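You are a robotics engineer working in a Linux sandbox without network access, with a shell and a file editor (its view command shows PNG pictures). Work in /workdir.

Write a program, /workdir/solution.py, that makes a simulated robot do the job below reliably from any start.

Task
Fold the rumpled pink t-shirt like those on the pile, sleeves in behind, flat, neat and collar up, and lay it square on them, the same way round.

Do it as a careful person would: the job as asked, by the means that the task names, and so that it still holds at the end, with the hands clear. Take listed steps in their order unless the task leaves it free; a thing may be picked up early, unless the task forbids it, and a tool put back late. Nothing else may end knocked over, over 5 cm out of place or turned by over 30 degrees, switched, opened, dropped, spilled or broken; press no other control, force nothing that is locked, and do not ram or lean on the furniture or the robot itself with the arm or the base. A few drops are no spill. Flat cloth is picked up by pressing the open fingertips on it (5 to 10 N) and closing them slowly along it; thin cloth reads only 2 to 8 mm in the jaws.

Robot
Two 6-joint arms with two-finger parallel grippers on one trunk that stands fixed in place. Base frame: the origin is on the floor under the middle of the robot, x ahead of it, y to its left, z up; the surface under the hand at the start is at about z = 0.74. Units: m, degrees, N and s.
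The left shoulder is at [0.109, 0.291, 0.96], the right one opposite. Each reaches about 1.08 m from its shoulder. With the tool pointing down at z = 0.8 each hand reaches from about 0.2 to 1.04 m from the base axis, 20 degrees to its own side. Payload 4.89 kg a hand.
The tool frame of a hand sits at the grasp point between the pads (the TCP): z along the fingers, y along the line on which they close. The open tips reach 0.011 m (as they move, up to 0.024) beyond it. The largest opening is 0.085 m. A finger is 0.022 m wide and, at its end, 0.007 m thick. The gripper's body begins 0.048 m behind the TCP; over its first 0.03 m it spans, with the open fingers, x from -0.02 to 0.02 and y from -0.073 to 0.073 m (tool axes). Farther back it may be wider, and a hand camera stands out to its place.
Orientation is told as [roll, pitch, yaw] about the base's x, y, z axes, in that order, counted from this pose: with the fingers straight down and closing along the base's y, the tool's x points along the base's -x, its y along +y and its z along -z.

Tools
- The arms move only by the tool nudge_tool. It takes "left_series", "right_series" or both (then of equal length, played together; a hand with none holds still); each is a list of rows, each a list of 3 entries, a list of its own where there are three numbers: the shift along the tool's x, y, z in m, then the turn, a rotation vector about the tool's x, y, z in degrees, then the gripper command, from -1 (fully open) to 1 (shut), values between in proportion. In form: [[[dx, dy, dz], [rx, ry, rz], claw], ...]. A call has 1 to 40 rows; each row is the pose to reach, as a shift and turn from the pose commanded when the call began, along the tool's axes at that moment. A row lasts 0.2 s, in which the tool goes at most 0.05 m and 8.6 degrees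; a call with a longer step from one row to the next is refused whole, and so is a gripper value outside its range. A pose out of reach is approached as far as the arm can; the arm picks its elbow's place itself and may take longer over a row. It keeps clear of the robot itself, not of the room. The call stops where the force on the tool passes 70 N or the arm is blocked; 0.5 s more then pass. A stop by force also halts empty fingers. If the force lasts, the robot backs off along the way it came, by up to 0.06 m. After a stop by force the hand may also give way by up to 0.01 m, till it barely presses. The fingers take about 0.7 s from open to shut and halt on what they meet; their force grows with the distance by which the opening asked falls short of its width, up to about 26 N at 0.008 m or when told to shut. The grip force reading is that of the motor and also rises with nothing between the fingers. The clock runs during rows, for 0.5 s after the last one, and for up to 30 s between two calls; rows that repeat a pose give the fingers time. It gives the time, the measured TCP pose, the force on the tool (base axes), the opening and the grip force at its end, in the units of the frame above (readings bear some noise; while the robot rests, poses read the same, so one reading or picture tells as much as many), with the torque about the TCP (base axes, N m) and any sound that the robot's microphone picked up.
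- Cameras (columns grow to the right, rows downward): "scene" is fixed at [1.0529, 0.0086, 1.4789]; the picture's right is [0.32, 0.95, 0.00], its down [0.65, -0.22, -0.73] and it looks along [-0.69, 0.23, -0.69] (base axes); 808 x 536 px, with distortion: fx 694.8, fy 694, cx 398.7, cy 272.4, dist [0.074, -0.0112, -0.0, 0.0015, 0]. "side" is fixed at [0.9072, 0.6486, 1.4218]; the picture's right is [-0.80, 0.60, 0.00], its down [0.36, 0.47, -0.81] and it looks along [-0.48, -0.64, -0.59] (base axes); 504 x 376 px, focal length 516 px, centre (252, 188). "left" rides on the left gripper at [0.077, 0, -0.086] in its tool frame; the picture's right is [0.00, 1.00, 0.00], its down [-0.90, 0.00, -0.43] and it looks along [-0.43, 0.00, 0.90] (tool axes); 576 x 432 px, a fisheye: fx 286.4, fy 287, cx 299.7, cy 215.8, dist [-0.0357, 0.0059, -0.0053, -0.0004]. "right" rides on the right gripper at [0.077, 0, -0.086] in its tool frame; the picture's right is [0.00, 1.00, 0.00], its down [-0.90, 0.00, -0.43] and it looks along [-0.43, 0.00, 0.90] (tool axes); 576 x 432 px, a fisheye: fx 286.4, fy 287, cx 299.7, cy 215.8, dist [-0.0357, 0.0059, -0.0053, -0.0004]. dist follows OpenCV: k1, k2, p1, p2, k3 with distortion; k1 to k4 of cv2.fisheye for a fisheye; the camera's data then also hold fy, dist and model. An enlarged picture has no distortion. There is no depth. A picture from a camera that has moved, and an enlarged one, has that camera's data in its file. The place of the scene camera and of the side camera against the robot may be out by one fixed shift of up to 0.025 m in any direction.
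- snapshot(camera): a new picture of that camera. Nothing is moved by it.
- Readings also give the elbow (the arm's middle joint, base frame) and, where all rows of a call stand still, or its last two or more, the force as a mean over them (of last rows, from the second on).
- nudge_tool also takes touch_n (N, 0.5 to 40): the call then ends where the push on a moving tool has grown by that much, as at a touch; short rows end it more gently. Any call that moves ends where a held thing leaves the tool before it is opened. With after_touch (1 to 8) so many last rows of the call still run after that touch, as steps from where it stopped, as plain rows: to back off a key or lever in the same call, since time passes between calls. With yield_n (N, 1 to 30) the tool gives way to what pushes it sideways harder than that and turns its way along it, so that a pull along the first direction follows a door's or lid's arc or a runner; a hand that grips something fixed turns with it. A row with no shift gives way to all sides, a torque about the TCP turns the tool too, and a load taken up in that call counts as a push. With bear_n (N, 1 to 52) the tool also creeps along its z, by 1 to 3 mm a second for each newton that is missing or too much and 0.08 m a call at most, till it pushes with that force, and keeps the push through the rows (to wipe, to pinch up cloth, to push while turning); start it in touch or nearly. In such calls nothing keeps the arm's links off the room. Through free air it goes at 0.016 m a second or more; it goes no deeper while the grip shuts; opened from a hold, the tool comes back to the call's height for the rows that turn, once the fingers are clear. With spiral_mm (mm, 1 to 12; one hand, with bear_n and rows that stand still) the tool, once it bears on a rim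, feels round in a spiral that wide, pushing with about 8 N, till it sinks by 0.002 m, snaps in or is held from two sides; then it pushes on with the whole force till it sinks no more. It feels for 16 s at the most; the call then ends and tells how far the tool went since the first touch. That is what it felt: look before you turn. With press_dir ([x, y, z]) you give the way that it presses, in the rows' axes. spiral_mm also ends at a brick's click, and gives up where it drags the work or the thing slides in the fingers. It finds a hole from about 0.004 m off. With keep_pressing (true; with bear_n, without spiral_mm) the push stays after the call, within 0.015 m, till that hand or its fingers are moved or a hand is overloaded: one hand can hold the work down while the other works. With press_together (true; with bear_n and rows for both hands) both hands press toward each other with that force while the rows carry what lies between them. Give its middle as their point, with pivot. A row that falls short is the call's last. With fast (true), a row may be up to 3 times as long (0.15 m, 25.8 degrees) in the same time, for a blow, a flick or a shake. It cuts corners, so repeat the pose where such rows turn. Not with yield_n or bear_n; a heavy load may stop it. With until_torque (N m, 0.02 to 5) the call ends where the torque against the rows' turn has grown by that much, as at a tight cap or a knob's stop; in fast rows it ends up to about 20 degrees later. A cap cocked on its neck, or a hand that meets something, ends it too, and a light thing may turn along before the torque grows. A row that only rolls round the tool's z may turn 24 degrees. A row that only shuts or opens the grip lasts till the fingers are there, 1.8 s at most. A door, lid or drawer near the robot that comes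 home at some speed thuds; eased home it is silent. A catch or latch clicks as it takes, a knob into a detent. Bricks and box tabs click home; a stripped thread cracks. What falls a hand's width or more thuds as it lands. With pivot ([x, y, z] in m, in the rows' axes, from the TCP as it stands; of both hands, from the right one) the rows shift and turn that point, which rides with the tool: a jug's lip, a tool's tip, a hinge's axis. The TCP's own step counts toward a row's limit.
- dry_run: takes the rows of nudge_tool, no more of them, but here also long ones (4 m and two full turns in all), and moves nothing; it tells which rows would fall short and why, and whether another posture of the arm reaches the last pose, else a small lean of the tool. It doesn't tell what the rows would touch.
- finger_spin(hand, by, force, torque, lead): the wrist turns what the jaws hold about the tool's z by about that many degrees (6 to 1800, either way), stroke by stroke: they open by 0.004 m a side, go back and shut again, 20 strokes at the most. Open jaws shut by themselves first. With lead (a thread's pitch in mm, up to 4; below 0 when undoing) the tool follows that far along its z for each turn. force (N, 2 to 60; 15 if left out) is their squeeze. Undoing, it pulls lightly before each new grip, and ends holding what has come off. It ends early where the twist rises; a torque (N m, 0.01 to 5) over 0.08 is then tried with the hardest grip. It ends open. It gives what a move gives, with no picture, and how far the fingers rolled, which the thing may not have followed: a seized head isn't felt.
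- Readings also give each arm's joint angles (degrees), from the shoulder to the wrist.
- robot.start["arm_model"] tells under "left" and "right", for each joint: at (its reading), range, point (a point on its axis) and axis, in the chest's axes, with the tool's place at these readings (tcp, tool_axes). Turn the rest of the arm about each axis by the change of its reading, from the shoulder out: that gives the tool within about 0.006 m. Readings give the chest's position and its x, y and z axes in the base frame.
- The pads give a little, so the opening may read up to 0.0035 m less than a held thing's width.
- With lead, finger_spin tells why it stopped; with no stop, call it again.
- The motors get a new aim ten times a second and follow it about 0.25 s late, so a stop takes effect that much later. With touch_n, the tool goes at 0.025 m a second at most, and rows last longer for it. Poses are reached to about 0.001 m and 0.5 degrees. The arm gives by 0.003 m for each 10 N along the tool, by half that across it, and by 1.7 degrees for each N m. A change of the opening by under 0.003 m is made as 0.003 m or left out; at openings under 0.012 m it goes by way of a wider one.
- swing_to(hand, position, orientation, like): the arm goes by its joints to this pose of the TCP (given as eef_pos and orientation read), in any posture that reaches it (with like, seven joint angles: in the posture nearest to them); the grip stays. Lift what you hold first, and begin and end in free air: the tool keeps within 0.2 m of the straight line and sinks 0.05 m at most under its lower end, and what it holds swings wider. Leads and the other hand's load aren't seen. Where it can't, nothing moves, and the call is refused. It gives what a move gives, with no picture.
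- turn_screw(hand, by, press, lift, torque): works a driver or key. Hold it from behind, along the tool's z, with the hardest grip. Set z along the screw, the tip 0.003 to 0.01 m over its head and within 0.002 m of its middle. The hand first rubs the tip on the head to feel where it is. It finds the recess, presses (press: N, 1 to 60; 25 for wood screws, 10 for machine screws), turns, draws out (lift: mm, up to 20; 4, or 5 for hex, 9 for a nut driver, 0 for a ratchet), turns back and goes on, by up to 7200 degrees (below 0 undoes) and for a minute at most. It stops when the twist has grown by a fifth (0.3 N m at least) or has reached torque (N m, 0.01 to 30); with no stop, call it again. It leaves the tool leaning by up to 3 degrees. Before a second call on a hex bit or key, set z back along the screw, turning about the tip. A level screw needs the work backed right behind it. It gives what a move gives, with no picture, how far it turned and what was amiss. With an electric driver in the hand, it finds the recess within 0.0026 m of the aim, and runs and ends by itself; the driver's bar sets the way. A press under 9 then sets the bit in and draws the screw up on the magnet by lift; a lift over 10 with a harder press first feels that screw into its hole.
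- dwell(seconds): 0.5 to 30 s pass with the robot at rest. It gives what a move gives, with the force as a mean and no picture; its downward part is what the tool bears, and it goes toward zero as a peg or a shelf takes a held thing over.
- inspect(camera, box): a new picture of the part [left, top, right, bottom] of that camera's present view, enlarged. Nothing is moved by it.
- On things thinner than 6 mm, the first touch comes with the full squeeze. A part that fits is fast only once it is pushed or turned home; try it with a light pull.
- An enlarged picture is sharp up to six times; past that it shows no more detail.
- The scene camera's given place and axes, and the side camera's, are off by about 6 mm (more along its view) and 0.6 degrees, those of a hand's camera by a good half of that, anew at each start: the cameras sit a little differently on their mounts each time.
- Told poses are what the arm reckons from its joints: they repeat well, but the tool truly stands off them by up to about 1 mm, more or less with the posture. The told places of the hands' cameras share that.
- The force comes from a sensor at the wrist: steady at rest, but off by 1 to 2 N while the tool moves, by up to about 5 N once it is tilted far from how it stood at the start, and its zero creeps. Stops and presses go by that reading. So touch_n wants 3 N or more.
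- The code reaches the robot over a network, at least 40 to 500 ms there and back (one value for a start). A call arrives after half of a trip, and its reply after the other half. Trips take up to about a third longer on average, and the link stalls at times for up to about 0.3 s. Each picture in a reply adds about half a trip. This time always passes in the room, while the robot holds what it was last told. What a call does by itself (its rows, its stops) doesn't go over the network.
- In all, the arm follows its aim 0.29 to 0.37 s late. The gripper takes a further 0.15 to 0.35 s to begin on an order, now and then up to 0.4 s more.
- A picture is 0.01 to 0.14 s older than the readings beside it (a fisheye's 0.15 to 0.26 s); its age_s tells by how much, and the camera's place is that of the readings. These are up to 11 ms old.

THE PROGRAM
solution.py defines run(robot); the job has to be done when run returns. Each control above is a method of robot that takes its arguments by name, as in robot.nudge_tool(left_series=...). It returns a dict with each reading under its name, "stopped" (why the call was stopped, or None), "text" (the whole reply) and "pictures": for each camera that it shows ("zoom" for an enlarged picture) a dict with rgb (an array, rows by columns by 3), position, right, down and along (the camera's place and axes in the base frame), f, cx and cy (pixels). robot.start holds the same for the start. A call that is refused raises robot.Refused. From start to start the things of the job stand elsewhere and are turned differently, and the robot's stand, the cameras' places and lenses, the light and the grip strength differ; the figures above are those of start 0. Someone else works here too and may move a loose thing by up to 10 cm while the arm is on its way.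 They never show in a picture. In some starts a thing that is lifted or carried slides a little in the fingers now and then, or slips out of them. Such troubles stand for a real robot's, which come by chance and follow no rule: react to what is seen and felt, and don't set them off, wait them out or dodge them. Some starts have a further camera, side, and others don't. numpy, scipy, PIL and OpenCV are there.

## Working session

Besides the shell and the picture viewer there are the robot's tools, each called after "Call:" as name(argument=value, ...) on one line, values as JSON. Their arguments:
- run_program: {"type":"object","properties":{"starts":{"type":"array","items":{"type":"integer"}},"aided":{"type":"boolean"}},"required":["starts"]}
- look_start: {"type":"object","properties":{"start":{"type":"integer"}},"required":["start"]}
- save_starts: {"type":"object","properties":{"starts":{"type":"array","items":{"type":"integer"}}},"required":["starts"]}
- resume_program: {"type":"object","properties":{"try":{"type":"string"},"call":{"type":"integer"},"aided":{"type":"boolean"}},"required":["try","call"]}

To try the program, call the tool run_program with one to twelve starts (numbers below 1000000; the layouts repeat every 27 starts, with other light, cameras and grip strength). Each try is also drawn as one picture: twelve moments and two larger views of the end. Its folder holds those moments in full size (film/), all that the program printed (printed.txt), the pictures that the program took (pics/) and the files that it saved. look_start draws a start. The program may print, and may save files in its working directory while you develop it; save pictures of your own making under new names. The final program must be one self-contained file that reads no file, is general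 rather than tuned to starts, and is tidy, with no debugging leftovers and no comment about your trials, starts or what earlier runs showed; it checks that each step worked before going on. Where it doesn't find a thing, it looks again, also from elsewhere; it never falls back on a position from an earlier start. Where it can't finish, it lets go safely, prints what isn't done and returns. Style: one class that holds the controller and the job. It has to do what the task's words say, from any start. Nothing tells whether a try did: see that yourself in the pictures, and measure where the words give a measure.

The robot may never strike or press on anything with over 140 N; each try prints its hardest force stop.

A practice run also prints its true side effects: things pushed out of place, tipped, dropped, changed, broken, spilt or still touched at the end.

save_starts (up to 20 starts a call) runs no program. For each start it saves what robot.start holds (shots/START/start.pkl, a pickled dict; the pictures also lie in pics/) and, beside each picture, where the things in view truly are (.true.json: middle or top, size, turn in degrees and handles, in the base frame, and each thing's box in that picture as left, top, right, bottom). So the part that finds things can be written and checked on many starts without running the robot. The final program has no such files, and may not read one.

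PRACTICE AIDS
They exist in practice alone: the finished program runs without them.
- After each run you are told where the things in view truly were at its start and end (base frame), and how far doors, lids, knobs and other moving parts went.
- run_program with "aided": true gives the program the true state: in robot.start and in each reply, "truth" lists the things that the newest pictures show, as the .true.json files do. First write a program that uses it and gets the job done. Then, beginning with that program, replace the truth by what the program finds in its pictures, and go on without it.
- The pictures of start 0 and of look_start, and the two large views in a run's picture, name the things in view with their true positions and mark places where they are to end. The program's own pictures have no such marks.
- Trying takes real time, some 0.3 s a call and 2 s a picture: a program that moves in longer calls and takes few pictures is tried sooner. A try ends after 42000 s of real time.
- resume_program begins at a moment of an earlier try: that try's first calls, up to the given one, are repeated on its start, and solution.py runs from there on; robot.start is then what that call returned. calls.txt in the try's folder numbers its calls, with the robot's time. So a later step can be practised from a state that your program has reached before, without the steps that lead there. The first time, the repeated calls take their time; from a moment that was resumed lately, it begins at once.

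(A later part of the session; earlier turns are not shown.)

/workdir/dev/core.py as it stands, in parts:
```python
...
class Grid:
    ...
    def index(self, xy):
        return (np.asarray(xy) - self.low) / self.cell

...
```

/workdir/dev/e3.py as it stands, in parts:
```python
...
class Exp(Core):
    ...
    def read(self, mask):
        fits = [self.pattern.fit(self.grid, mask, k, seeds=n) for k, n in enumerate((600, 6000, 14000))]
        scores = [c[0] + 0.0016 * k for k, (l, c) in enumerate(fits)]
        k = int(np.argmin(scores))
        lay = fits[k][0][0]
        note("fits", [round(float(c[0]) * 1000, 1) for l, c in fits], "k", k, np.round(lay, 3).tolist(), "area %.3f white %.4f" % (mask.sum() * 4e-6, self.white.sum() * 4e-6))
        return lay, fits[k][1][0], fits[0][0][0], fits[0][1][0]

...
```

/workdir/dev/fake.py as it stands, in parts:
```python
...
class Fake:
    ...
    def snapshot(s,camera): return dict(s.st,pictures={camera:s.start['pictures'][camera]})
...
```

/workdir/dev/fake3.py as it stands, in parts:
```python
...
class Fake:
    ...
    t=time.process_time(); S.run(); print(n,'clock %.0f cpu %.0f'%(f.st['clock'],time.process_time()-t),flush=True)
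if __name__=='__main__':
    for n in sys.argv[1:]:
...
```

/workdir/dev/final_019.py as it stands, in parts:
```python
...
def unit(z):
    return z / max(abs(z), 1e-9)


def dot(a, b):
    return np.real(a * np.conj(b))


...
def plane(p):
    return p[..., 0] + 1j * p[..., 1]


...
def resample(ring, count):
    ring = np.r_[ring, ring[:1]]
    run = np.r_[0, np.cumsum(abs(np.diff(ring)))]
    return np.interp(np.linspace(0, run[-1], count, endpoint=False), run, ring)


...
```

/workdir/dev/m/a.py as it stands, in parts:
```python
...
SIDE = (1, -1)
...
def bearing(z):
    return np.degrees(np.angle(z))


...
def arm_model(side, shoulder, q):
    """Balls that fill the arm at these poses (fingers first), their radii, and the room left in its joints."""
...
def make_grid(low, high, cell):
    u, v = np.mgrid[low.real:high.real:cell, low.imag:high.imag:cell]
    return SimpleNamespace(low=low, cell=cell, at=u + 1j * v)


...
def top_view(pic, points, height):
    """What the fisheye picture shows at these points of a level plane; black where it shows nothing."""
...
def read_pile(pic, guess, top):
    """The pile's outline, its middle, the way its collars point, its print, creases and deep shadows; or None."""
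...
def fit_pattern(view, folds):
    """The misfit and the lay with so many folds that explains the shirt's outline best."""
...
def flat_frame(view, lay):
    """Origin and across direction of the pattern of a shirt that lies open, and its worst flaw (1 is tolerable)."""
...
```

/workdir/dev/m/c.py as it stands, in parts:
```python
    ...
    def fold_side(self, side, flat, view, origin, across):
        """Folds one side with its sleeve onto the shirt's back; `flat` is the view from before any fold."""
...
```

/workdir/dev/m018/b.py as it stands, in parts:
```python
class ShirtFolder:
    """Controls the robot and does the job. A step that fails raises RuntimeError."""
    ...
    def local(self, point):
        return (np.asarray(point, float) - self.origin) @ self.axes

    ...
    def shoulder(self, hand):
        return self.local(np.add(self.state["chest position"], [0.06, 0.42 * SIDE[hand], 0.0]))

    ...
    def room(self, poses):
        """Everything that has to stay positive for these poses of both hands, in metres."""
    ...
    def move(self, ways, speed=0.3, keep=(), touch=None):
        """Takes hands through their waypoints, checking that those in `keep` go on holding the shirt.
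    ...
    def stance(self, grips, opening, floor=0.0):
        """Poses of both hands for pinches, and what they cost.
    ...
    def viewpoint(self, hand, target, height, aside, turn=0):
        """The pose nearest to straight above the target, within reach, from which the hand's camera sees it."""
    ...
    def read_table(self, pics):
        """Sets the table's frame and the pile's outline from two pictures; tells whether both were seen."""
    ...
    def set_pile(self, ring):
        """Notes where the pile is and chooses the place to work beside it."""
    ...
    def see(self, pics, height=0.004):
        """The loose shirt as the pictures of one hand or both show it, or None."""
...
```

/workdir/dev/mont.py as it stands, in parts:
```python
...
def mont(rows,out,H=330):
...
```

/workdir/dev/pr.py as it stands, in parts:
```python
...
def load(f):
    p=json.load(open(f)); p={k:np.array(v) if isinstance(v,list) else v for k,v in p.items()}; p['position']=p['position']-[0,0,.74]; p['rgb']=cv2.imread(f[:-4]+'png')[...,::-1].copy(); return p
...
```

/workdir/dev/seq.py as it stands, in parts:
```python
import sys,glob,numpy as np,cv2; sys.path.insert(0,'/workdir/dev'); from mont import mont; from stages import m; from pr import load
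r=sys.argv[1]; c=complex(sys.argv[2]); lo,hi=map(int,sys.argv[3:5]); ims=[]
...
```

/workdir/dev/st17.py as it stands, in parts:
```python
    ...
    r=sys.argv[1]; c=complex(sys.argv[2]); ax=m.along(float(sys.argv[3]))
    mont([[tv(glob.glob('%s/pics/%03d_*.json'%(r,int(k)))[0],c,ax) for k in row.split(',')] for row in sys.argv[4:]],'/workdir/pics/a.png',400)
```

View /workdir/pics/a.png

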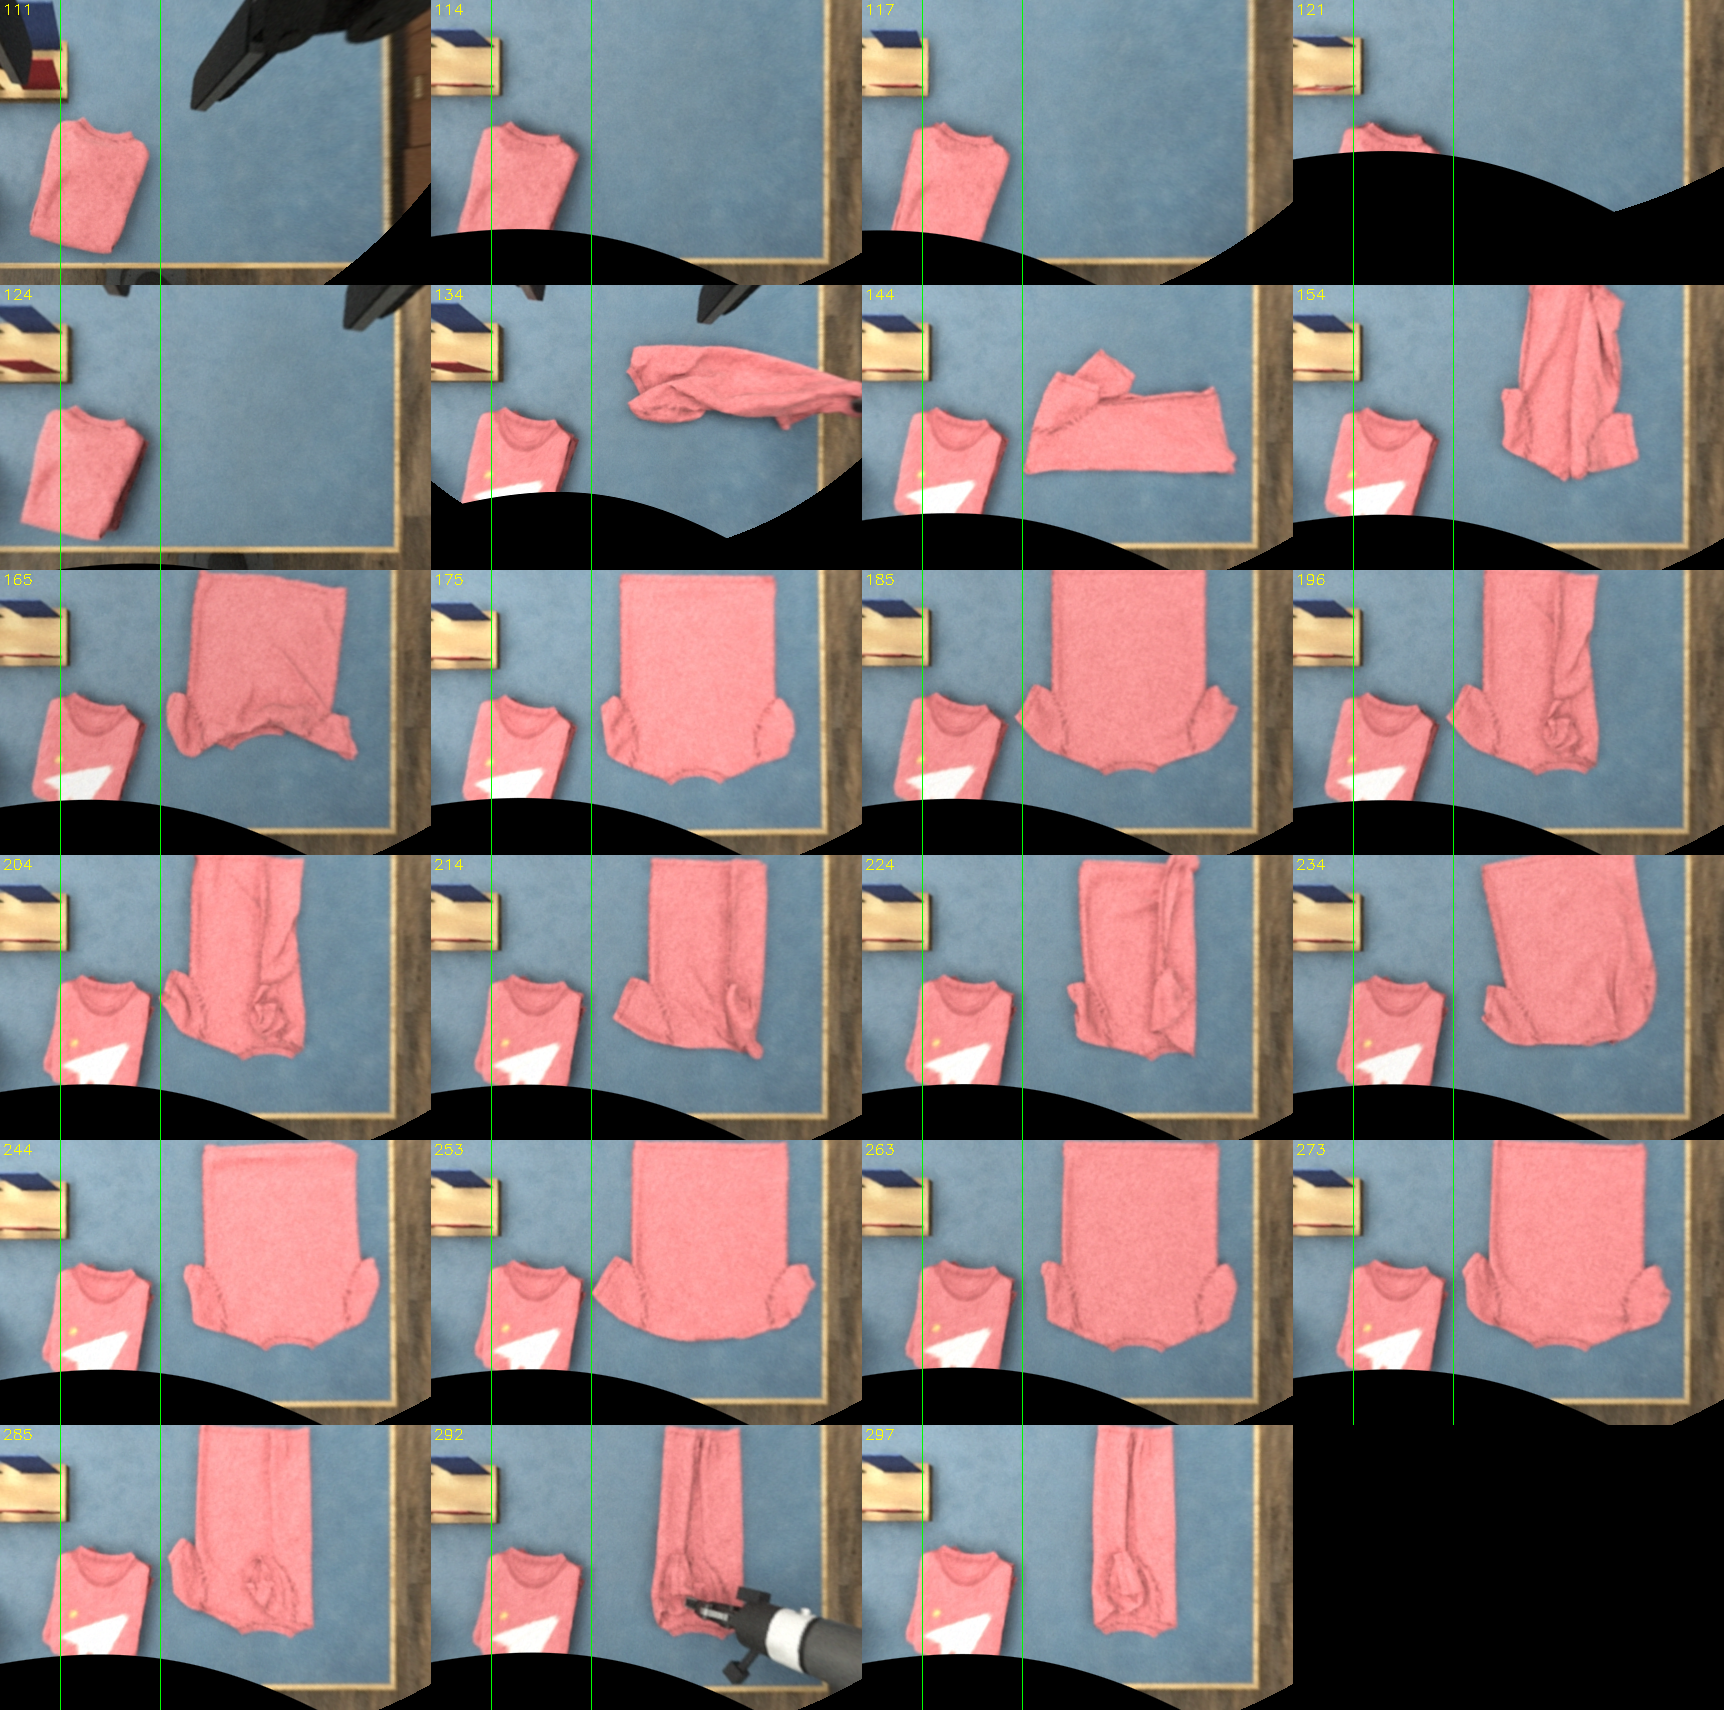

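```bash
cd /workdir && sed -n '160,185p' runs/020_start206607/calls.txt | cut -c1-200; cat runs/020_start206607/printed.txt | head -20; cat runs/020_start206607/pics/196_left.json | head -c 900; echo; ls runs/020_start206607/pics | sed -n '1,10p'; cat dev/m/dbg.py; head -50 dev/fake3.py
```

```text
160 322.6 s nudge_tool
161 322.6 s snapshot
162 324.4 s nudge_tool
163 326.7 s nudge_tool
164 326.8 s snapshot
165 326.9 s snapshot
166 329.5 s nudge_tool
167 331.9 s nudge_tool
168 334.8 s nudge_tool
169 336.5 s nudge_tool
170 339.3 s nudge_tool
171 339.3 s snapshot
172 339.4 s snapshot
173 343.5 s nudge_tool
174 346.0 s nudge_tool
175 348.7 s nudge_tool
176 350.2 s nudge_tool
177 354.2 s nudge_tool
178 356.8 s nudge_tool
179 359.5 s nudge_tool
180 359.6 s snapshot
181 359.7 s snapshot
182 363.3 s nudge_tool
183 365.8 s nudge_tool
184 368.9 s nudge_tool
185 370.7 s nudge_tool
Starting again, as the shirt does not lie smooth on the pile
Starting again, as the fingers closed on nothing
The shirt lies folded on the pile.
{"position": [0.5882, 0.1441, 1.2911], "right": [0.1372, 0.9906, -0.0018], "down": [0.9335, -0.1286, 0.3348], "along": [0.3314, -0.0477, -0.9423], "f": 286.4, "cx": 299.7, "cy": 215.8, "fy": 287.0, "dist": [-0.0357, 0.0059, -0.0053, -0.0004], "model": "fisheye", "age_s": 0.216}
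000_left.json
000_left.png
000_right.json
000_right.png
000_scene.json
000_scene.png
000_side.json
000_side.png
002_left.json
002_left.png


import pickle, time, traceback
np.set_printoptions(legacy='1.25', suppress=True)
T0, SAVED, LAST = time.time(), [0], {}


def note(*a):
    with open("log.txt", "a") as f:
        print(*a, file=f)


def _plan(self, wish, eased):
    d = abs(eased - wish).max(0)
    r = self.room(eased)
    LAST["plan"] = " dev%s room %.3f#%d" % (np.round(np.r_[1000 * d[:, :3].max(1), d[:, 3:6].max(1)]).astype(int).tolist(), r.min(), r.min(0).argmin())


def _move(self, part):
    who = [f.name for f in traceback.extract_stack()[-4:-2]]
    s = "%-22s t=%.1f r=%.0f n=%d" % ("/".join(who)[-22:], self.state["clock"], time.time() - T0, len(part))
    for h in BOTH:
        q = self.pose(h)
        s += " | %.3f %.3f %.3f %d %d %d F%.0f w%.1f" % (*q[:3], *np.round(q[3:6]), self.state[NAMES[h] + "_force"][2], 1000 * self.state[NAMES[h] + "_grip_width"])
    off = max(np.linalg.norm((self.pose(h) - part[-1, h])[:3]) for h in BOTH)
    stop = self.state["stopped"] or ""
    note(s + LAST.pop("plan", ""), "off %.3f" % off if off > 0.004 else "", "touch" if "changed by" in stop else stop[:150])
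    if who[-1] in ("spread", "fold_over", "put_on_pile", "lift_packet", "string_out") or who[-1] == "release" and who[0] == "put_on_pile":
        _side(self, who[-1])
    for l in self.state["text"].split("\n"):
        if "out of reach" in l or "would" in l or "sound" in l.lower():
            note("      TEXT", l[:260])


def _keep(self, tag, pics):
    keys = lies = None
    for t in self.state.get("truth", []):
        if t["name"] == "pink t-shirt":
            keys, lies = np.array([self.local(p) for p in t["own_corners"] + [t["neck"]]]), t["lies_open"]
    name = "k%02d_%s" % (SAVED[0], tag)
    SAVED[0] += 1
    note("  keep", name, lies, "" if keys is None else np.round(keys, 3).tolist())
    pickle.dump(dict(pics=pics, keys=keys, origin=self.origin, axes=self.axes, pile=self.pile, truth=self.state.get("truth")), open(name + ".pkl", "wb"))
    return name


def _px(grid, z):
    z = (z - grid.low) / grid.cell
    return int(round(z.imag)), int(round(z.real))


def _view(self, pics, view):
    pics = list(pics.values())
    name = _keep(self, [f.name for f in traceback.extract_stack()[:-1] if f.name not in ("see", "search", "look", "w")][-1] if len(pics) == 2 else "tip" if traceback.extract_stack()[-3].name == "string_out" else "crease", pics)
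    im = top_view(pics[0], self.grid.at, 0.004)
    if view:
        im[grown(view.mask, 1) & ~view.mask] = (0, 255, 0)
    LAST["im"], LAST["name"] = im, name
    cv2.imwrite(name + ".jpg", im[::-1, ::-1, ::-1])


def _lay(self, lay, handles):
    im = LAST["im"]
    for z in laid(lay, resample(whole(HEM, ARMPIT, CUFF, TIP, SHOULDER, COLLAR, NECK), 200))[0]:
        cv2.circle(im, _px(self.grid, z), 0, (0, 0, 0), -1)
    for h in handles:
        cv2.line(im, _px(self.grid, h.edge + 0.014 * h.out), _px(self.grid, h.edge - 0.028 * h.out), (255, 255, 0), 2)
    cv2.imwrite(LAST["name"] + ".jpg", im[::-1, ::-1, ::-1])


def _pile(self, pic, top):
    grid = make_grid(self.pile.mean() - 0.28 - 0.28j, self.pile.mean() + 0.28 + 0.28j, 0.002)
    cv2.imwrite(_keep(self, "pile", [pic]) + ".jpg", top_view(pic, grid.at, top - 0.013)[::-1, ::-1, ::-1])


def _shape(self, tag, pile):
    for t in self.state.get("truth", []):
        if t["name"] == "pink t-shirt":
            f = lambda p: "(%d %d %d)" % (*(1000 * raised((plane(self.local(p)) - pile.middle) / pile.axis, p[2] - 0.782)),)
            note("SHAPE", tag, f(t["centre"]), *map(f, t["corners"]), "top %d" % (1000 * (t["top_z"] - 0.782)))


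def _end(self, pile):
    _shape(self, "patted", pile)


DEV_LIMIT = 700


def _side(self, tag):
    pic = self.robot.snapshot(camera="scene")["pictures"]["scene"]
    cv2.imwrite("s%02d_%03d_%s.jpg" % (SAVED[0], self.state["clock"], tag), pic["rgb"][..., ::-1])


ShirtFolder.debug_plan, ShirtFolder.debug_move, ShirtFolder.debug_view = _plan, _move, _view
ShirtFolder.debug_lay, ShirtFolder.debug_pile, ShirtFolder.debug_side, ShirtFolder.debug_end = _lay, _pile, _side, _end


def run(robot):
    try:
        ShirtFolder(robot).run()
    except Exception:
        note(traceback.format_exc())
"""Kinematic stand-in with drawn pictures and scripted shirt states."""
import sys,os,json,glob,copy,pickle,time,importlib.util,numpy as np,cv2
from scipy.spatial.transform import Rotation as Ro
sp=importlib.util.spec_from_file_location('sol','/workdir/solution.py'); m=importlib.util.module_from_spec(sp); sp.loader.exec_module(m)
DOWN=m.DOWN
KNOWN={0:.44-.184j,1:.496-.128j,13:.492-.228j,14:.592-.276j,16:.258-.086j,2:.536-.328j,22:.192-.324j,25:.296-.324j,3:.281-.326j,4:.492-.524j,6:.436-.328j,9:.288-.324j}
RING=m.whole(m.HEM,m.ARMPIT,m.CUFF,m.TIP,m.SHOULDER,m.COLLAR,m.NECK)
def rect(c,ax,l,w): return c+ax*np.array([l+1j*w,l-1j*w,-l-1j*w,-l+1j*w])/2
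class Fake:
    class Refused(Exception): pass
    def __init__(s,n):
        s.start=pickle.load(open(f'/workdir/shots/{n}/start.pkl','rb')); s.st=copy.deepcopy(s.start); s.st['pictures']={}
        for f in glob.glob(f'/workdir/shots/{n}/pics/*.true.json'):
            for t in json.load(open(f))['things']:
                if t['name']=='folded pink t-shirt' and t['centre'][2]>0.76: s.pc,s.pa=complex(*t['centre'][:2]),m.along(t['yaw']+90)
                if t['name']=='pink t-shirt': s.heap=complex(*t['centre'][:2])
        s.turn=m.along(-45) if n==16 else 1
        s.o=KNOWN.get(n, s.pc-(.175+.70j))
        s.shirt=[rect(s.heap,m.along(20),.2,.1),rect(s.heap,m.along(70),.16,.09)]; s.white=None
        s.yaw={h:s.st[h+'_orientation'][2] for h in m.NAMES}; s.cpu=0
        r,c=np.mgrid[:432,:576]; P=s.start['pictures']['left']; z=(c-P['cx'])/P['f']+1j*(r-P['cy'])/P['fy']
        t=np.linspace(0,1.4,200); a=np.interp(abs(z),t*np.polyval([*P['dist'][::-1],1],t*t),t); z=z/np.maximum(abs(z),1e-9)*np.sin(a)
        s.rays=np.stack([z.real,z.imag,np.cos(a)],-1); s.P=P
    def R(s,h): return Ro.from_euler('xyz',s.st[h+'_orientation'],degrees=True).as_matrix()@DOWN
    def nudge_tool(s,left_series=None,right_series=None,fast=False,touch_n=None):
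        s.st['stopped']=None; s.st['text']=''
        if left_series and right_series: assert len(left_series)==len(right_series)
        for k,(h,rows) in enumerate((('left',left_series),('right',right_series))):
            if not rows: continue
            assert len(rows)<=40
            json.dumps(rows)
            p=np.zeros(3); r=Ro.identity(); R=s.R(h); p0=np.array(s.st[h+'_eef_pos'])
            for d,rv,c in rows:
                q=Ro.from_rotvec(rv,degrees=True)
                assert np.linalg.norm(np.array(d)-p)<=(0.15 if fast else 0.05),(d,p)
                assert np.degrees((r.inv()*q).magnitude())<=(25.8 if fast else 8.6)
                p=np.array(d); r=q
                s.yaw[h]+=m.wrap(Ro.from_matrix(R@r.as_matrix()@DOWN).as_euler('ZXY',degrees=True)[0]-s.yaw[h])
            e=p0+R@p
            if touch_n:
                s.st['stopped']='changed by'
                if e[2]<p0[2]-.02: e[2]=.7625+(.042 if abs(m.plane(e)-s.pc)<.1 else 0)
            s.st[h+'_eef_pos']=e.tolist()
            s.st[h+'_orientation']=Ro.from_matrix(R@r.as_matrix()@DOWN).as_euler('xyz',degrees=True).tolist()
            s.st[h+'_grip_width']=max(0.003,(1-c)/2*0.085); n=len(rows)
            hd=m.bearing(m.plane(e)-.06-.42j*m.SIDE[k]); s.st[h+'_joint angles']=[-hd*m.SIDE[k],0,0,0,0,0,(s.yaw[h]-hd)*m.SIDE[k]]
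        s.st['clock']+=0.2*n+0.8
        return copy.deepcopy(s.st)
    def snapshot(s,camera):
        if camera=='scene': return dict(s.st,pictures={camera:s.start['pictures'][camera]})
```

```bash
cd /workdir && cat > dev/rep.py <<'E'
"""Replays the second side fold's pinch on recorded pictures."""
import sys,json,glob,numpy as np,cv2; sys.path.insert(0,'/workdir/dev')
src=open('/workdir/dev/fake3.py').read(); exec(src[:src.index('    def snapshot')])
np.set_printoptions(legacy='1.25',suppress=True,precision=3,linewidth=200)
def raw(f):
    p=json.load(open(f)); p['rgb']=cv2.imread(f[:-4]+'png')[...,::-1].copy(); return p
def setup(r):
    n=int(r.split('start')[1]); F=Fake(n%27); S=m.ShirtFolder(F)
    def pic(k):
        f=glob.glob(r+'/pics/%03d_*.json'%k)[0]; p=raw(f)
        return dict(p,position=S.local(p['position']),**{a:np.asarray(p[a])@S.axes for a in ('right','down','along')})
    assert S.read_table([pic(2),pic(3)])
    return F,S,pic
if __name__=='__main__':
    r=sys.argv[1]; F,S,pic=setup(r); a,b=map(int,sys.argv[2:4])
    if len(sys.argv)>4:
        S.set_pile(m.read_pile(pic(int(sys.argv[4])),S.pile.mean(),.042).ring)
    print('span',S.span,'mid',S.mid,'near',S.near)
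    flat=S.see({0:pic(a),1:pic(a+1)}); o,ac,fl=m.flat_frame(flat,m.fit_pattern(flat,0)[1]); print(o,m.bearing(ac),fl,'left-most',flat.ring.imag.max())
    view=S.see({0:pic(b),1:pic(b+1)})
    S.move({h:[dict(pose=S.viewpoint(h,S.centre,.55,.2),give=m.AIMED)] for h in m.BOTH},.6)
    g=m.make_grid(0j,.5+.85j,.001); im=m.top_view(pic(b),g.at,.004).copy()
    px=lambda z:(int((z.imag)*1000),int(z.real*1000))
    cv2.polylines(im,[np.array([px(z) for z in S.pile])],True,(0,255,0),1)
    def pinch(grips,opening,**k):
        st,cost=S.stance(grips,opening); print(grips,'\n',st,cost,'\n',S.room(st))
        for h in m.BOTH:
            balls,radii,_=m.arm_model(m.SIDE[h],S.shoulder(h),st[h])
            for q,rr in list(zip(balls,radii))[:10]:
                print(h,q,rr); cv2.circle(im,px(complex(*q[:2])),int(rr*1000),(255,255,0) if q[2]<.05 else (0,0,255),1)
        raise RuntimeError
    S.pinch=pinch
    try: S.fold_side(1,flat,view,o,ac)
    except RuntimeError: pass
    cv2.imwrite('/workdir/pics/a.png',im[::-1,::-1,::-1])
E
python3 dev/rep.py runs/020_start206607 185 196 86
```

```text
span 0.5242857336997986 mid 0.2642857336997986 near 0.11199999999999999
(0.5478556949451149+0.26500009436754396j) 89.99828042702737 0.7650642590787697 left-most 0.502
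{0: namespace(at=(0.5299999999936948+0.4200001200470391j), out=(3.0012210096168595e-05+0.9999999995496336j)), 1: namespace(at=(0.22148313349136+0.48428512247216604j), out=(-0.3707833728400091+0.9287193819585047j), twist=-43.53131519256877)} 
 [[ 0.53   0.42   0.    -0.002  0.     0.     0.038]
 [ 0.221  0.484  0.    21.764  0.147  0.127  0.038]] 0.8167840343596928 
 [0.097 0.555 0.673 0.312 0.065 0.049 0.51  0.382 0.084 0.058 0.105 0.188 0.19  0.462 0.581 0.3   0.065 0.05  0.232 0.349 0.086 0.048 0.203 0.012 0.055]
0 [0.53  0.401 0.012] 0.012
0 [0.53  0.439 0.012] 0.012
0 [0.53  0.389 0.038] 0.016
0 [0.53  0.451 0.038] 0.016
0 [0.53  0.375 0.081] 0.022
0 [0.53  0.465 0.081] 0.022
0 [0.451 0.42  0.121] 0.024
0 [0.485 0.42  0.138] 0.024
0 [0.566 0.42  0.095] 0.021
0 [0.566 0.42  0.123] 0.021
1 [0.229 0.467 0.012] 0.012
1 [0.214 0.502 0.012] 0.012
1 [0.233 0.455 0.038] 0.016
1 [0.21  0.513 0.038] 0.016
1 [0.238 0.442 0.081] 0.022
1 [0.205 0.526 0.081] 0.022
1 [0.148 0.455 0.121] 0.024
1 [0.179 0.467 0.138] 0.024
1 [0.255 0.497 0.095] 0.021
1 [0.255 0.497 0.123] 0.021
```

View /workdir/pics/a.png

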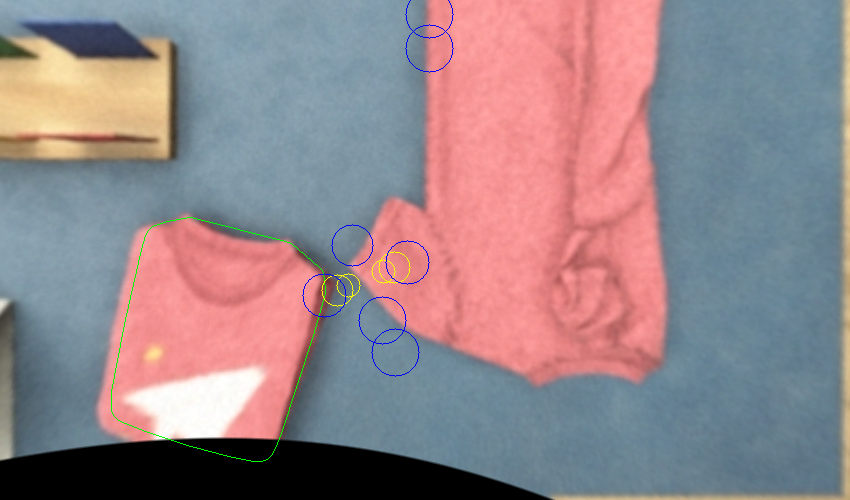

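```bash
cd /workdir && cp solution.py dev/keep_solution.py && cat > solution.py <<'E'
def run(robot):
    s = robot.start
    print(s["text"])
    for c in ("scene", "side", "left", "right"):
        try:
            r = robot.snapshot(camera=c)
        except Exception as e:
            print(c, e)
    for t in r.get("truth", []):
        if "shirt" in t["name"]:
            print(t["name"], t["centre"], t.get("yaw"))
E
```

```text
(no output)
```

Call:
resume_program(try="020_start206607", call=167, aided=true)

```text
start 206607: the program ran to its end; ended at 332 s after 4 calls; force stops 0; side effects: printed tee is still touched; picture: runs/021_start206607/film.png
truly, at the start (base frame, m): pink t-shirt middle [0.442, 0.066, 0.77], its own corners (two of the hem, then the upper outer ends) [[0.41, 0.084, 0.741], [0.43, 0.139, 0.742], [0.405, 0.106, 0.763], [0.475, 0.059, 0.741]], the middle of its top edge [0.487, 0.121, 0.743], 21% lying open; moon pane middle [0.733, 0.397, 0.798], turned 90.0 degrees; star pane middle [0.647, 0.397, 0.798], turned 90.0 degrees; tree pane middle [0.733, 0.513, 0.798], turned 90.0 degrees; house pane middle [0.647, 0.513, 0.798], turned 90.0 degrees; pane rack middle [0.69, 0.455, 0.751], turned 90.0 degrees; folded pink t-shirt middle [0.459, 0.304, 0.771], turned -105.0 degrees; folded pink t-shirt middle [0.455, 0.295, 0.75], turned -107.0 degrees
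truly, at the end (base frame, m): pink t-shirt middle [0.609, -0.026, 0.746], its own corners (two of the hem, then the upper outer ends) [[0.836, 0.078, 0.751], [0.822, -0.056, 0.756], [0.516, -0.052, 0.762], [0.524, 0.153, 0.74]], the middle of its top edge [0.418, -0.064, 0.742], 66% lying open; folded pink t-shirt middle [0.469, 0.274, 0.771], turned -104.0 degrees; folded pink t-shirt middle [0.462, 0.286, 0.75], turned -110.0 degrees; star pane middle [0.647, 0.397, 0.798], turned 90.0 degrees; moon pane middle [0.733, 0.397, 0.798], turned 90.0 degrees; pane rack middle [0.69, 0.455, 0.751], turned 90.0 degrees; house pane middle [0.647, 0.513, 0.798], turned 90.0 degrees; tree pane middle [0.733, 0.513, 0.798], turned 90.0 degrees
clock: 331.9
left_eef_pos: [0.8175, 0.077, 0.7668]
left_orientation: [-0.1, -0.3, 0.1]
left_force: [0.1, 2.1, 5.3]
left_torque: [-0.1, 0.0, 0.01]
left_grip_width: 0.002
left_grasp_force: 20.8
left_joint angles: [15.1, 59.4, 0.0, 56.1, 115.7, 90.0, 15.2]
left_elbow: [0.411, 0.3178, 1.1771]
right_eef_pos: [0.5165, 0.1437, 0.7662]
right_orientation: [0.1, -0.2, 21.7]
right_force: [-1.4, 1.5, 6.2]
right_torque: [-0.07, 0.1, 0.0]
right_grip_width: 0.0
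right_grasp_force: 16.5
right_joint angles: [40.3, 46.2, 0.0, 82.7, 129.1, 90.0, 18.7]
right_elbow: [0.289, -0.2161, 1.2541]
left joints allow a turn about the tool's z of: [190.0, -160.0]
right joints allow a turn about the tool's z of: [150.0, -190.0]
chest position: [-0.0002, -0.0002, 0.9599]
chest axes: [[1.0, 0.0, 0.0003], [0.0, 1.0, 0.0], [-0.0003, 0.0, 1.0]]
pink t-shirt [0.609, -0.026, 0.746] None
folded pink t-shirt [0.469, 0.274, 0.771] -104.0
folded pink t-shirt [0.462, 0.286, 0.75] -110.0
```

```bash
cd /workdir && cp dev/keep_solution.py solution.py && ls runs/021_start206607/pics && python3 - <<'E'
import glob,cv2,numpy as np,sys
sys.path.insert(0,'dev'); from mont import mont
fs=sorted(glob.glob('runs/021_start206607/pics/*.png'))[-4:]
print(fs); mont([fs[:2],fs[2:]],'pics/a.png',600)
E
```

```text
201_scene.json
201_scene.png
202_side.json
202_side.png
203_left.json
203_left.png
204_right.json
204_right.png
['runs/021_start206607/pics/201_scene.png', 'runs/021_start206607/pics/202_side.png', 'runs/021_start206607/pics/203_left.png', 'runs/021_start206607/pics/204_right.png']
```

View /workdir/pics/a.png

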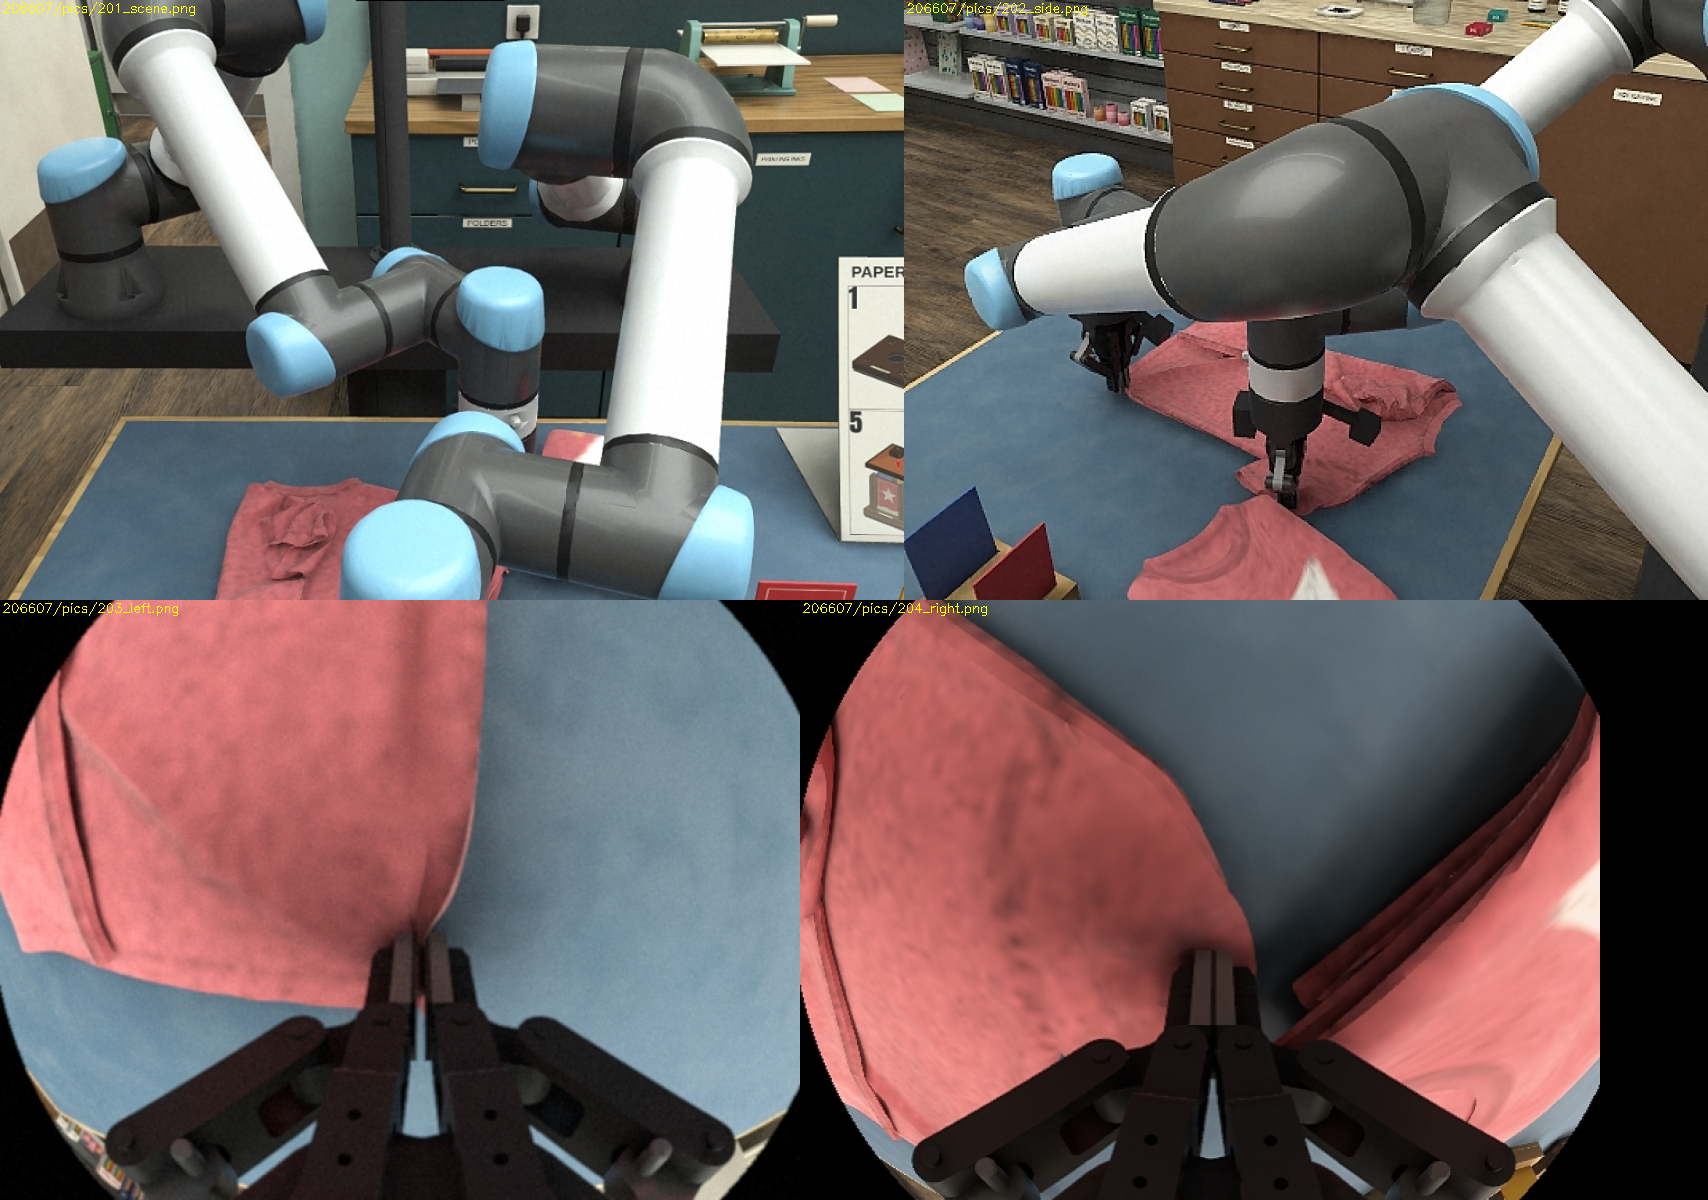

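```bash
cd /workdir && cmp solution.py dev/final_019.py && echo "solution.py restored" && cat > dev/knuckle.py <<'E'
"""How close the outer knuckle came to the pile when the left sleeve was pinched."""
import sys,glob,numpy as np,cv2; sys.path.insert(0,'/workdir/dev')
from rep import *
for r in sys.argv[1:]:
    F,S,pic=setup(r); ids=sorted((int(f.split('/')[-1][:3]),f.split('_')[-1][0]) for f in glob.glob(r+'/pics/*_left.json')+glob.glob(r+'/pics/*_right.json'))[2:]
    P=[pic(i) for i,_ in ids]; low=[abs(p['position'][2]-.42)<.03 and s=='l' for p,(_,s) in zip(P,ids)]
    for k in range(8,len(ids)-1):
        if not (low[k] and low[k+1] and m.dot(m.plane(P[k]['right']),m.plane(P[k+1]['right']))<-.2 and not low[k-1]): continue
        try:
            flat=S.see({0:P[k-8],1:P[k-7]}); o,ac,fl=m.flat_frame(flat,m.fit_pattern(flat,0)[1]); view=S.see({0:P[k-5],1:P[k-4]})
        except Exception as e: print(r,'?',e); continue
        a,b=[m.read_pile(P[j],S.pile.mean(),.042) for j in (k,k+1)]
        err=(a.middle-b.middle)/(1-m.unit(m.plane(P[k+1]['right'])/m.plane(P[k]['right'])))
        ring=m.resample(a.ring-err,400)
        S.move({h:[dict(pose=S.viewpoint(h,S.centre,.55,.2),give=m.AIMED)] for h in m.BOTH},.6)
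        def pinch(grips,opening,**kw):
            g=min(grips.values(),key=lambda g:g.at.real); kn=g.at+.031*g.out
            print('%-22s span used %.3f true %.3f  sleeve reach %.3f  grip v %.3f out %4.0f  knuckle gap %3.0f mm  flaw %.2f'%(r[5:],S.span,ring.imag.min(),view.ring.imag.max(),g.at.imag,m.bearing(g.out),1000*(abs(ring-kn).min()-.016),fl),flush=True)
            raise RuntimeError
        S.pinch=pinch
        try: S.fold_side(1,flat,view,o,ac)
        except RuntimeError as e:
            if str(e): print(r,e)
        S.set_pile(a.ring)
E
timeout 550 python3 dev/knuckle.py runs/018_* runs/019_* runs/020_*
```

```text
solution.py restored
018_start176716        span used 0.584 true 0.601  sleeve reach 0.510  grip v 0.494 out  114  knuckle gap  62 mm  flaw 0.77
018_start275276        span used 0.564 true 0.570  sleeve reach 0.534  grip v 0.515 out  120  knuckle gap  35 mm  flaw 0.68
018_start275497        span used 0.526 true 0.540  sleeve reach 0.506  grip v 0.486 out  112  knuckle gap   9 mm  flaw 0.70
018_start294046        span used 0.526 true 0.545  sleeve reach 0.472  grip v 0.466 out   87  knuckle gap  32 mm  flaw 1.75
018_start361413        span used 0.596 true 0.601  sleeve reach 0.556  grip v 0.546 out  100  knuckle gap  18 mm  flaw 0.67
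018_start395402        span used 0.540 true 0.551  sleeve reach 0.530  grip v 0.500 out  116  knuckle gap  19 mm  flaw 0.91
018_start609145        span used 0.604 true 0.613  sleeve reach 0.560  grip v 0.544 out  113  knuckle gap  24 mm  flaw 1.33
018_start635118        span used 0.548 true 0.564  sleeve reach 0.460  grip v 0.454 out   84  knuckle gap  63 mm  flaw 0.77
018_start684266        span used 0.608 true 0.613  sleeve reach 0.582  grip v 0.568 out  111  knuckle gap  14 mm  flaw 0.91
018_start912441        span used 0.492 true 0.522  sleeve reach 0.450  grip v 0.444 out   98  knuckle gap  31 mm  flaw 0.71
018_start912441        span used 0.519 true 0.520  sleeve reach 0.514  grip v 0.480 out  118  knuckle gap   6 mm  flaw 0.65
018_start917826        span used 0.528 true 0.547  sleeve reach 0.498  grip v 0.475 out  122  knuckle gap  50 mm  flaw 1.05
018_start962755        span used 0.531 true 0.544  sleeve reach 0.498  grip v 0.482 out   97  knuckle gap  16 mm  flaw 0.83
019_start101488        span used 0.572 true 0.575  sleeve reach 0.556  grip v 0.532 out  112  knuckle gap  40 mm  flaw 0.63
019_start149669        span used 0.582 true 0.593  sleeve reach 0.518  grip v 0.508 out  105  knuckle gap  40 mm  flaw 0.74
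019_start236181        span used 0.512 true 0.532  sleeve reach 0.474  grip v 0.456 out  105  knuckle gap  31 mm  flaw 0.83
019_start419979        span used 0.508 true 0.527  sleeve reach 0.484  grip v 0.468 out  112  knuckle gap  14 mm  flaw 0.75
019_start426546        span used 0.585 true 0.601  sleeve reach 0.502  grip v 0.481 out  121  knuckle gap  79 mm  flaw 0.92
019_start475834        span used 0.529 true 0.545  sleeve reach 0.482  grip v 0.470 out  101  knuckle gap  35 mm  flaw 0.82
019_start510344        span used 0.516 true 0.511  sleeve reach 0.518  grip v 0.476 out  118  knuckle gap  12 mm  flaw 0.69
019_start522577        span used 0.572 true 0.579  sleeve reach 0.462  grip v 0.456 out  101  knuckle gap  77 mm  flaw 0.92
019_start522577        span used 0.580 true 0.580  sleeve reach 0.510  grip v 0.500 out  110  knuckle gap  34 mm  flaw 1.04
019_start667123        span used 0.516 true 0.525  sleeve reach 0.480  grip v 0.464 out  103  knuckle gap  17 mm  flaw 0.64
019_start684729        span used 0.556 true 0.559  sleeve reach 0.544  grip v 0.516 out  116  knuckle gap   1 mm  flaw 1.05
019_start684729        span used 0.560 true 0.559  sleeve reach 0.558  grip v 0.520 out  116  knuckle gap  -3 mm  flaw 0.84
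019_start822511        span used 0.504 true 0.513  sleeve reach 0.482  grip v 0.464 out  112  knuckle gap  11 mm  flaw 0.80
019_start863034        span used 0.576 true 0.580  sleeve reach 0.560  grip v 0.537 out  123  knuckle gap   7 mm  flaw 0.65
020_start159721        span used 0.527 true 0.538  sleeve reach 0.514  grip v 0.488 out  110  knuckle gap   5 mm  flaw 0.61
020_start159721        span used 0.540 true 0.544  sleeve reach 0.516  grip v 0.500 out  108  knuckle gap  -1 mm  flaw 0.94
020_start206607        span used 0.504 true 0.521  sleeve reach 0.474  grip v 0.464 out   98  knuckle gap  10 mm  flaw 0.87
020_start206607        span used 0.524 true 0.504  sleeve reach 0.470  grip v 0.460 out   92  knuckle gap  -2 mm  flaw 0.66
020_start209700        span used 0.600 true 0.602  sleeve reach 0.588  grip v 0.560 out  105  knuckle gap   2 mm  flaw 0.67
020_start248339        span used 0.588 true 0.604  sleeve reach 0.496  grip v 0.482 out  112  knuckle gap  94 mm  flaw 0.78
020_start294544        span used 0.592 true 0.606  sleeve reach 0.504  grip v 0.492 out  113  knuckle gap  69 mm  flaw 1.29
020_start326705        span used 0.600 true 0.602  sleeve reach 0.590  grip v 0.560 out  115  knuckle gap   8 mm  flaw 0.76
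020_start396214        span used 0.537 true 0.549  sleeve reach 0.510  grip v 0.498 out  104  knuckle gap   5 mm  flaw 0.73
020_start486758        span used 0.621 true 0.623  sleeve reach 0.564  grip v 0.544 out  106  knuckle gap  52 mm  flaw 0.78
020_start606370        span used 0.612 true 0.606  sleeve reach 0.582  grip v 0.568 out  109  knuckle gap   4 mm  flaw 0.63
020_start746727        span used 0.536 true 0.548  sleeve reach 0.500  grip v 0.484 out  112  knuckle gap  35 mm  flaw 0.75
020_start74747         span used 0.564 true 0.563  sleeve reach 0.534  grip v 0.518 out  116  knuckle gap  29 mm  flaw 0.76
020_start755177        span used 0.544 true 0.551  sleeve reach 0.534  grip v 0.504 out  115  knuckle gap  12 mm  flaw 0.79
```

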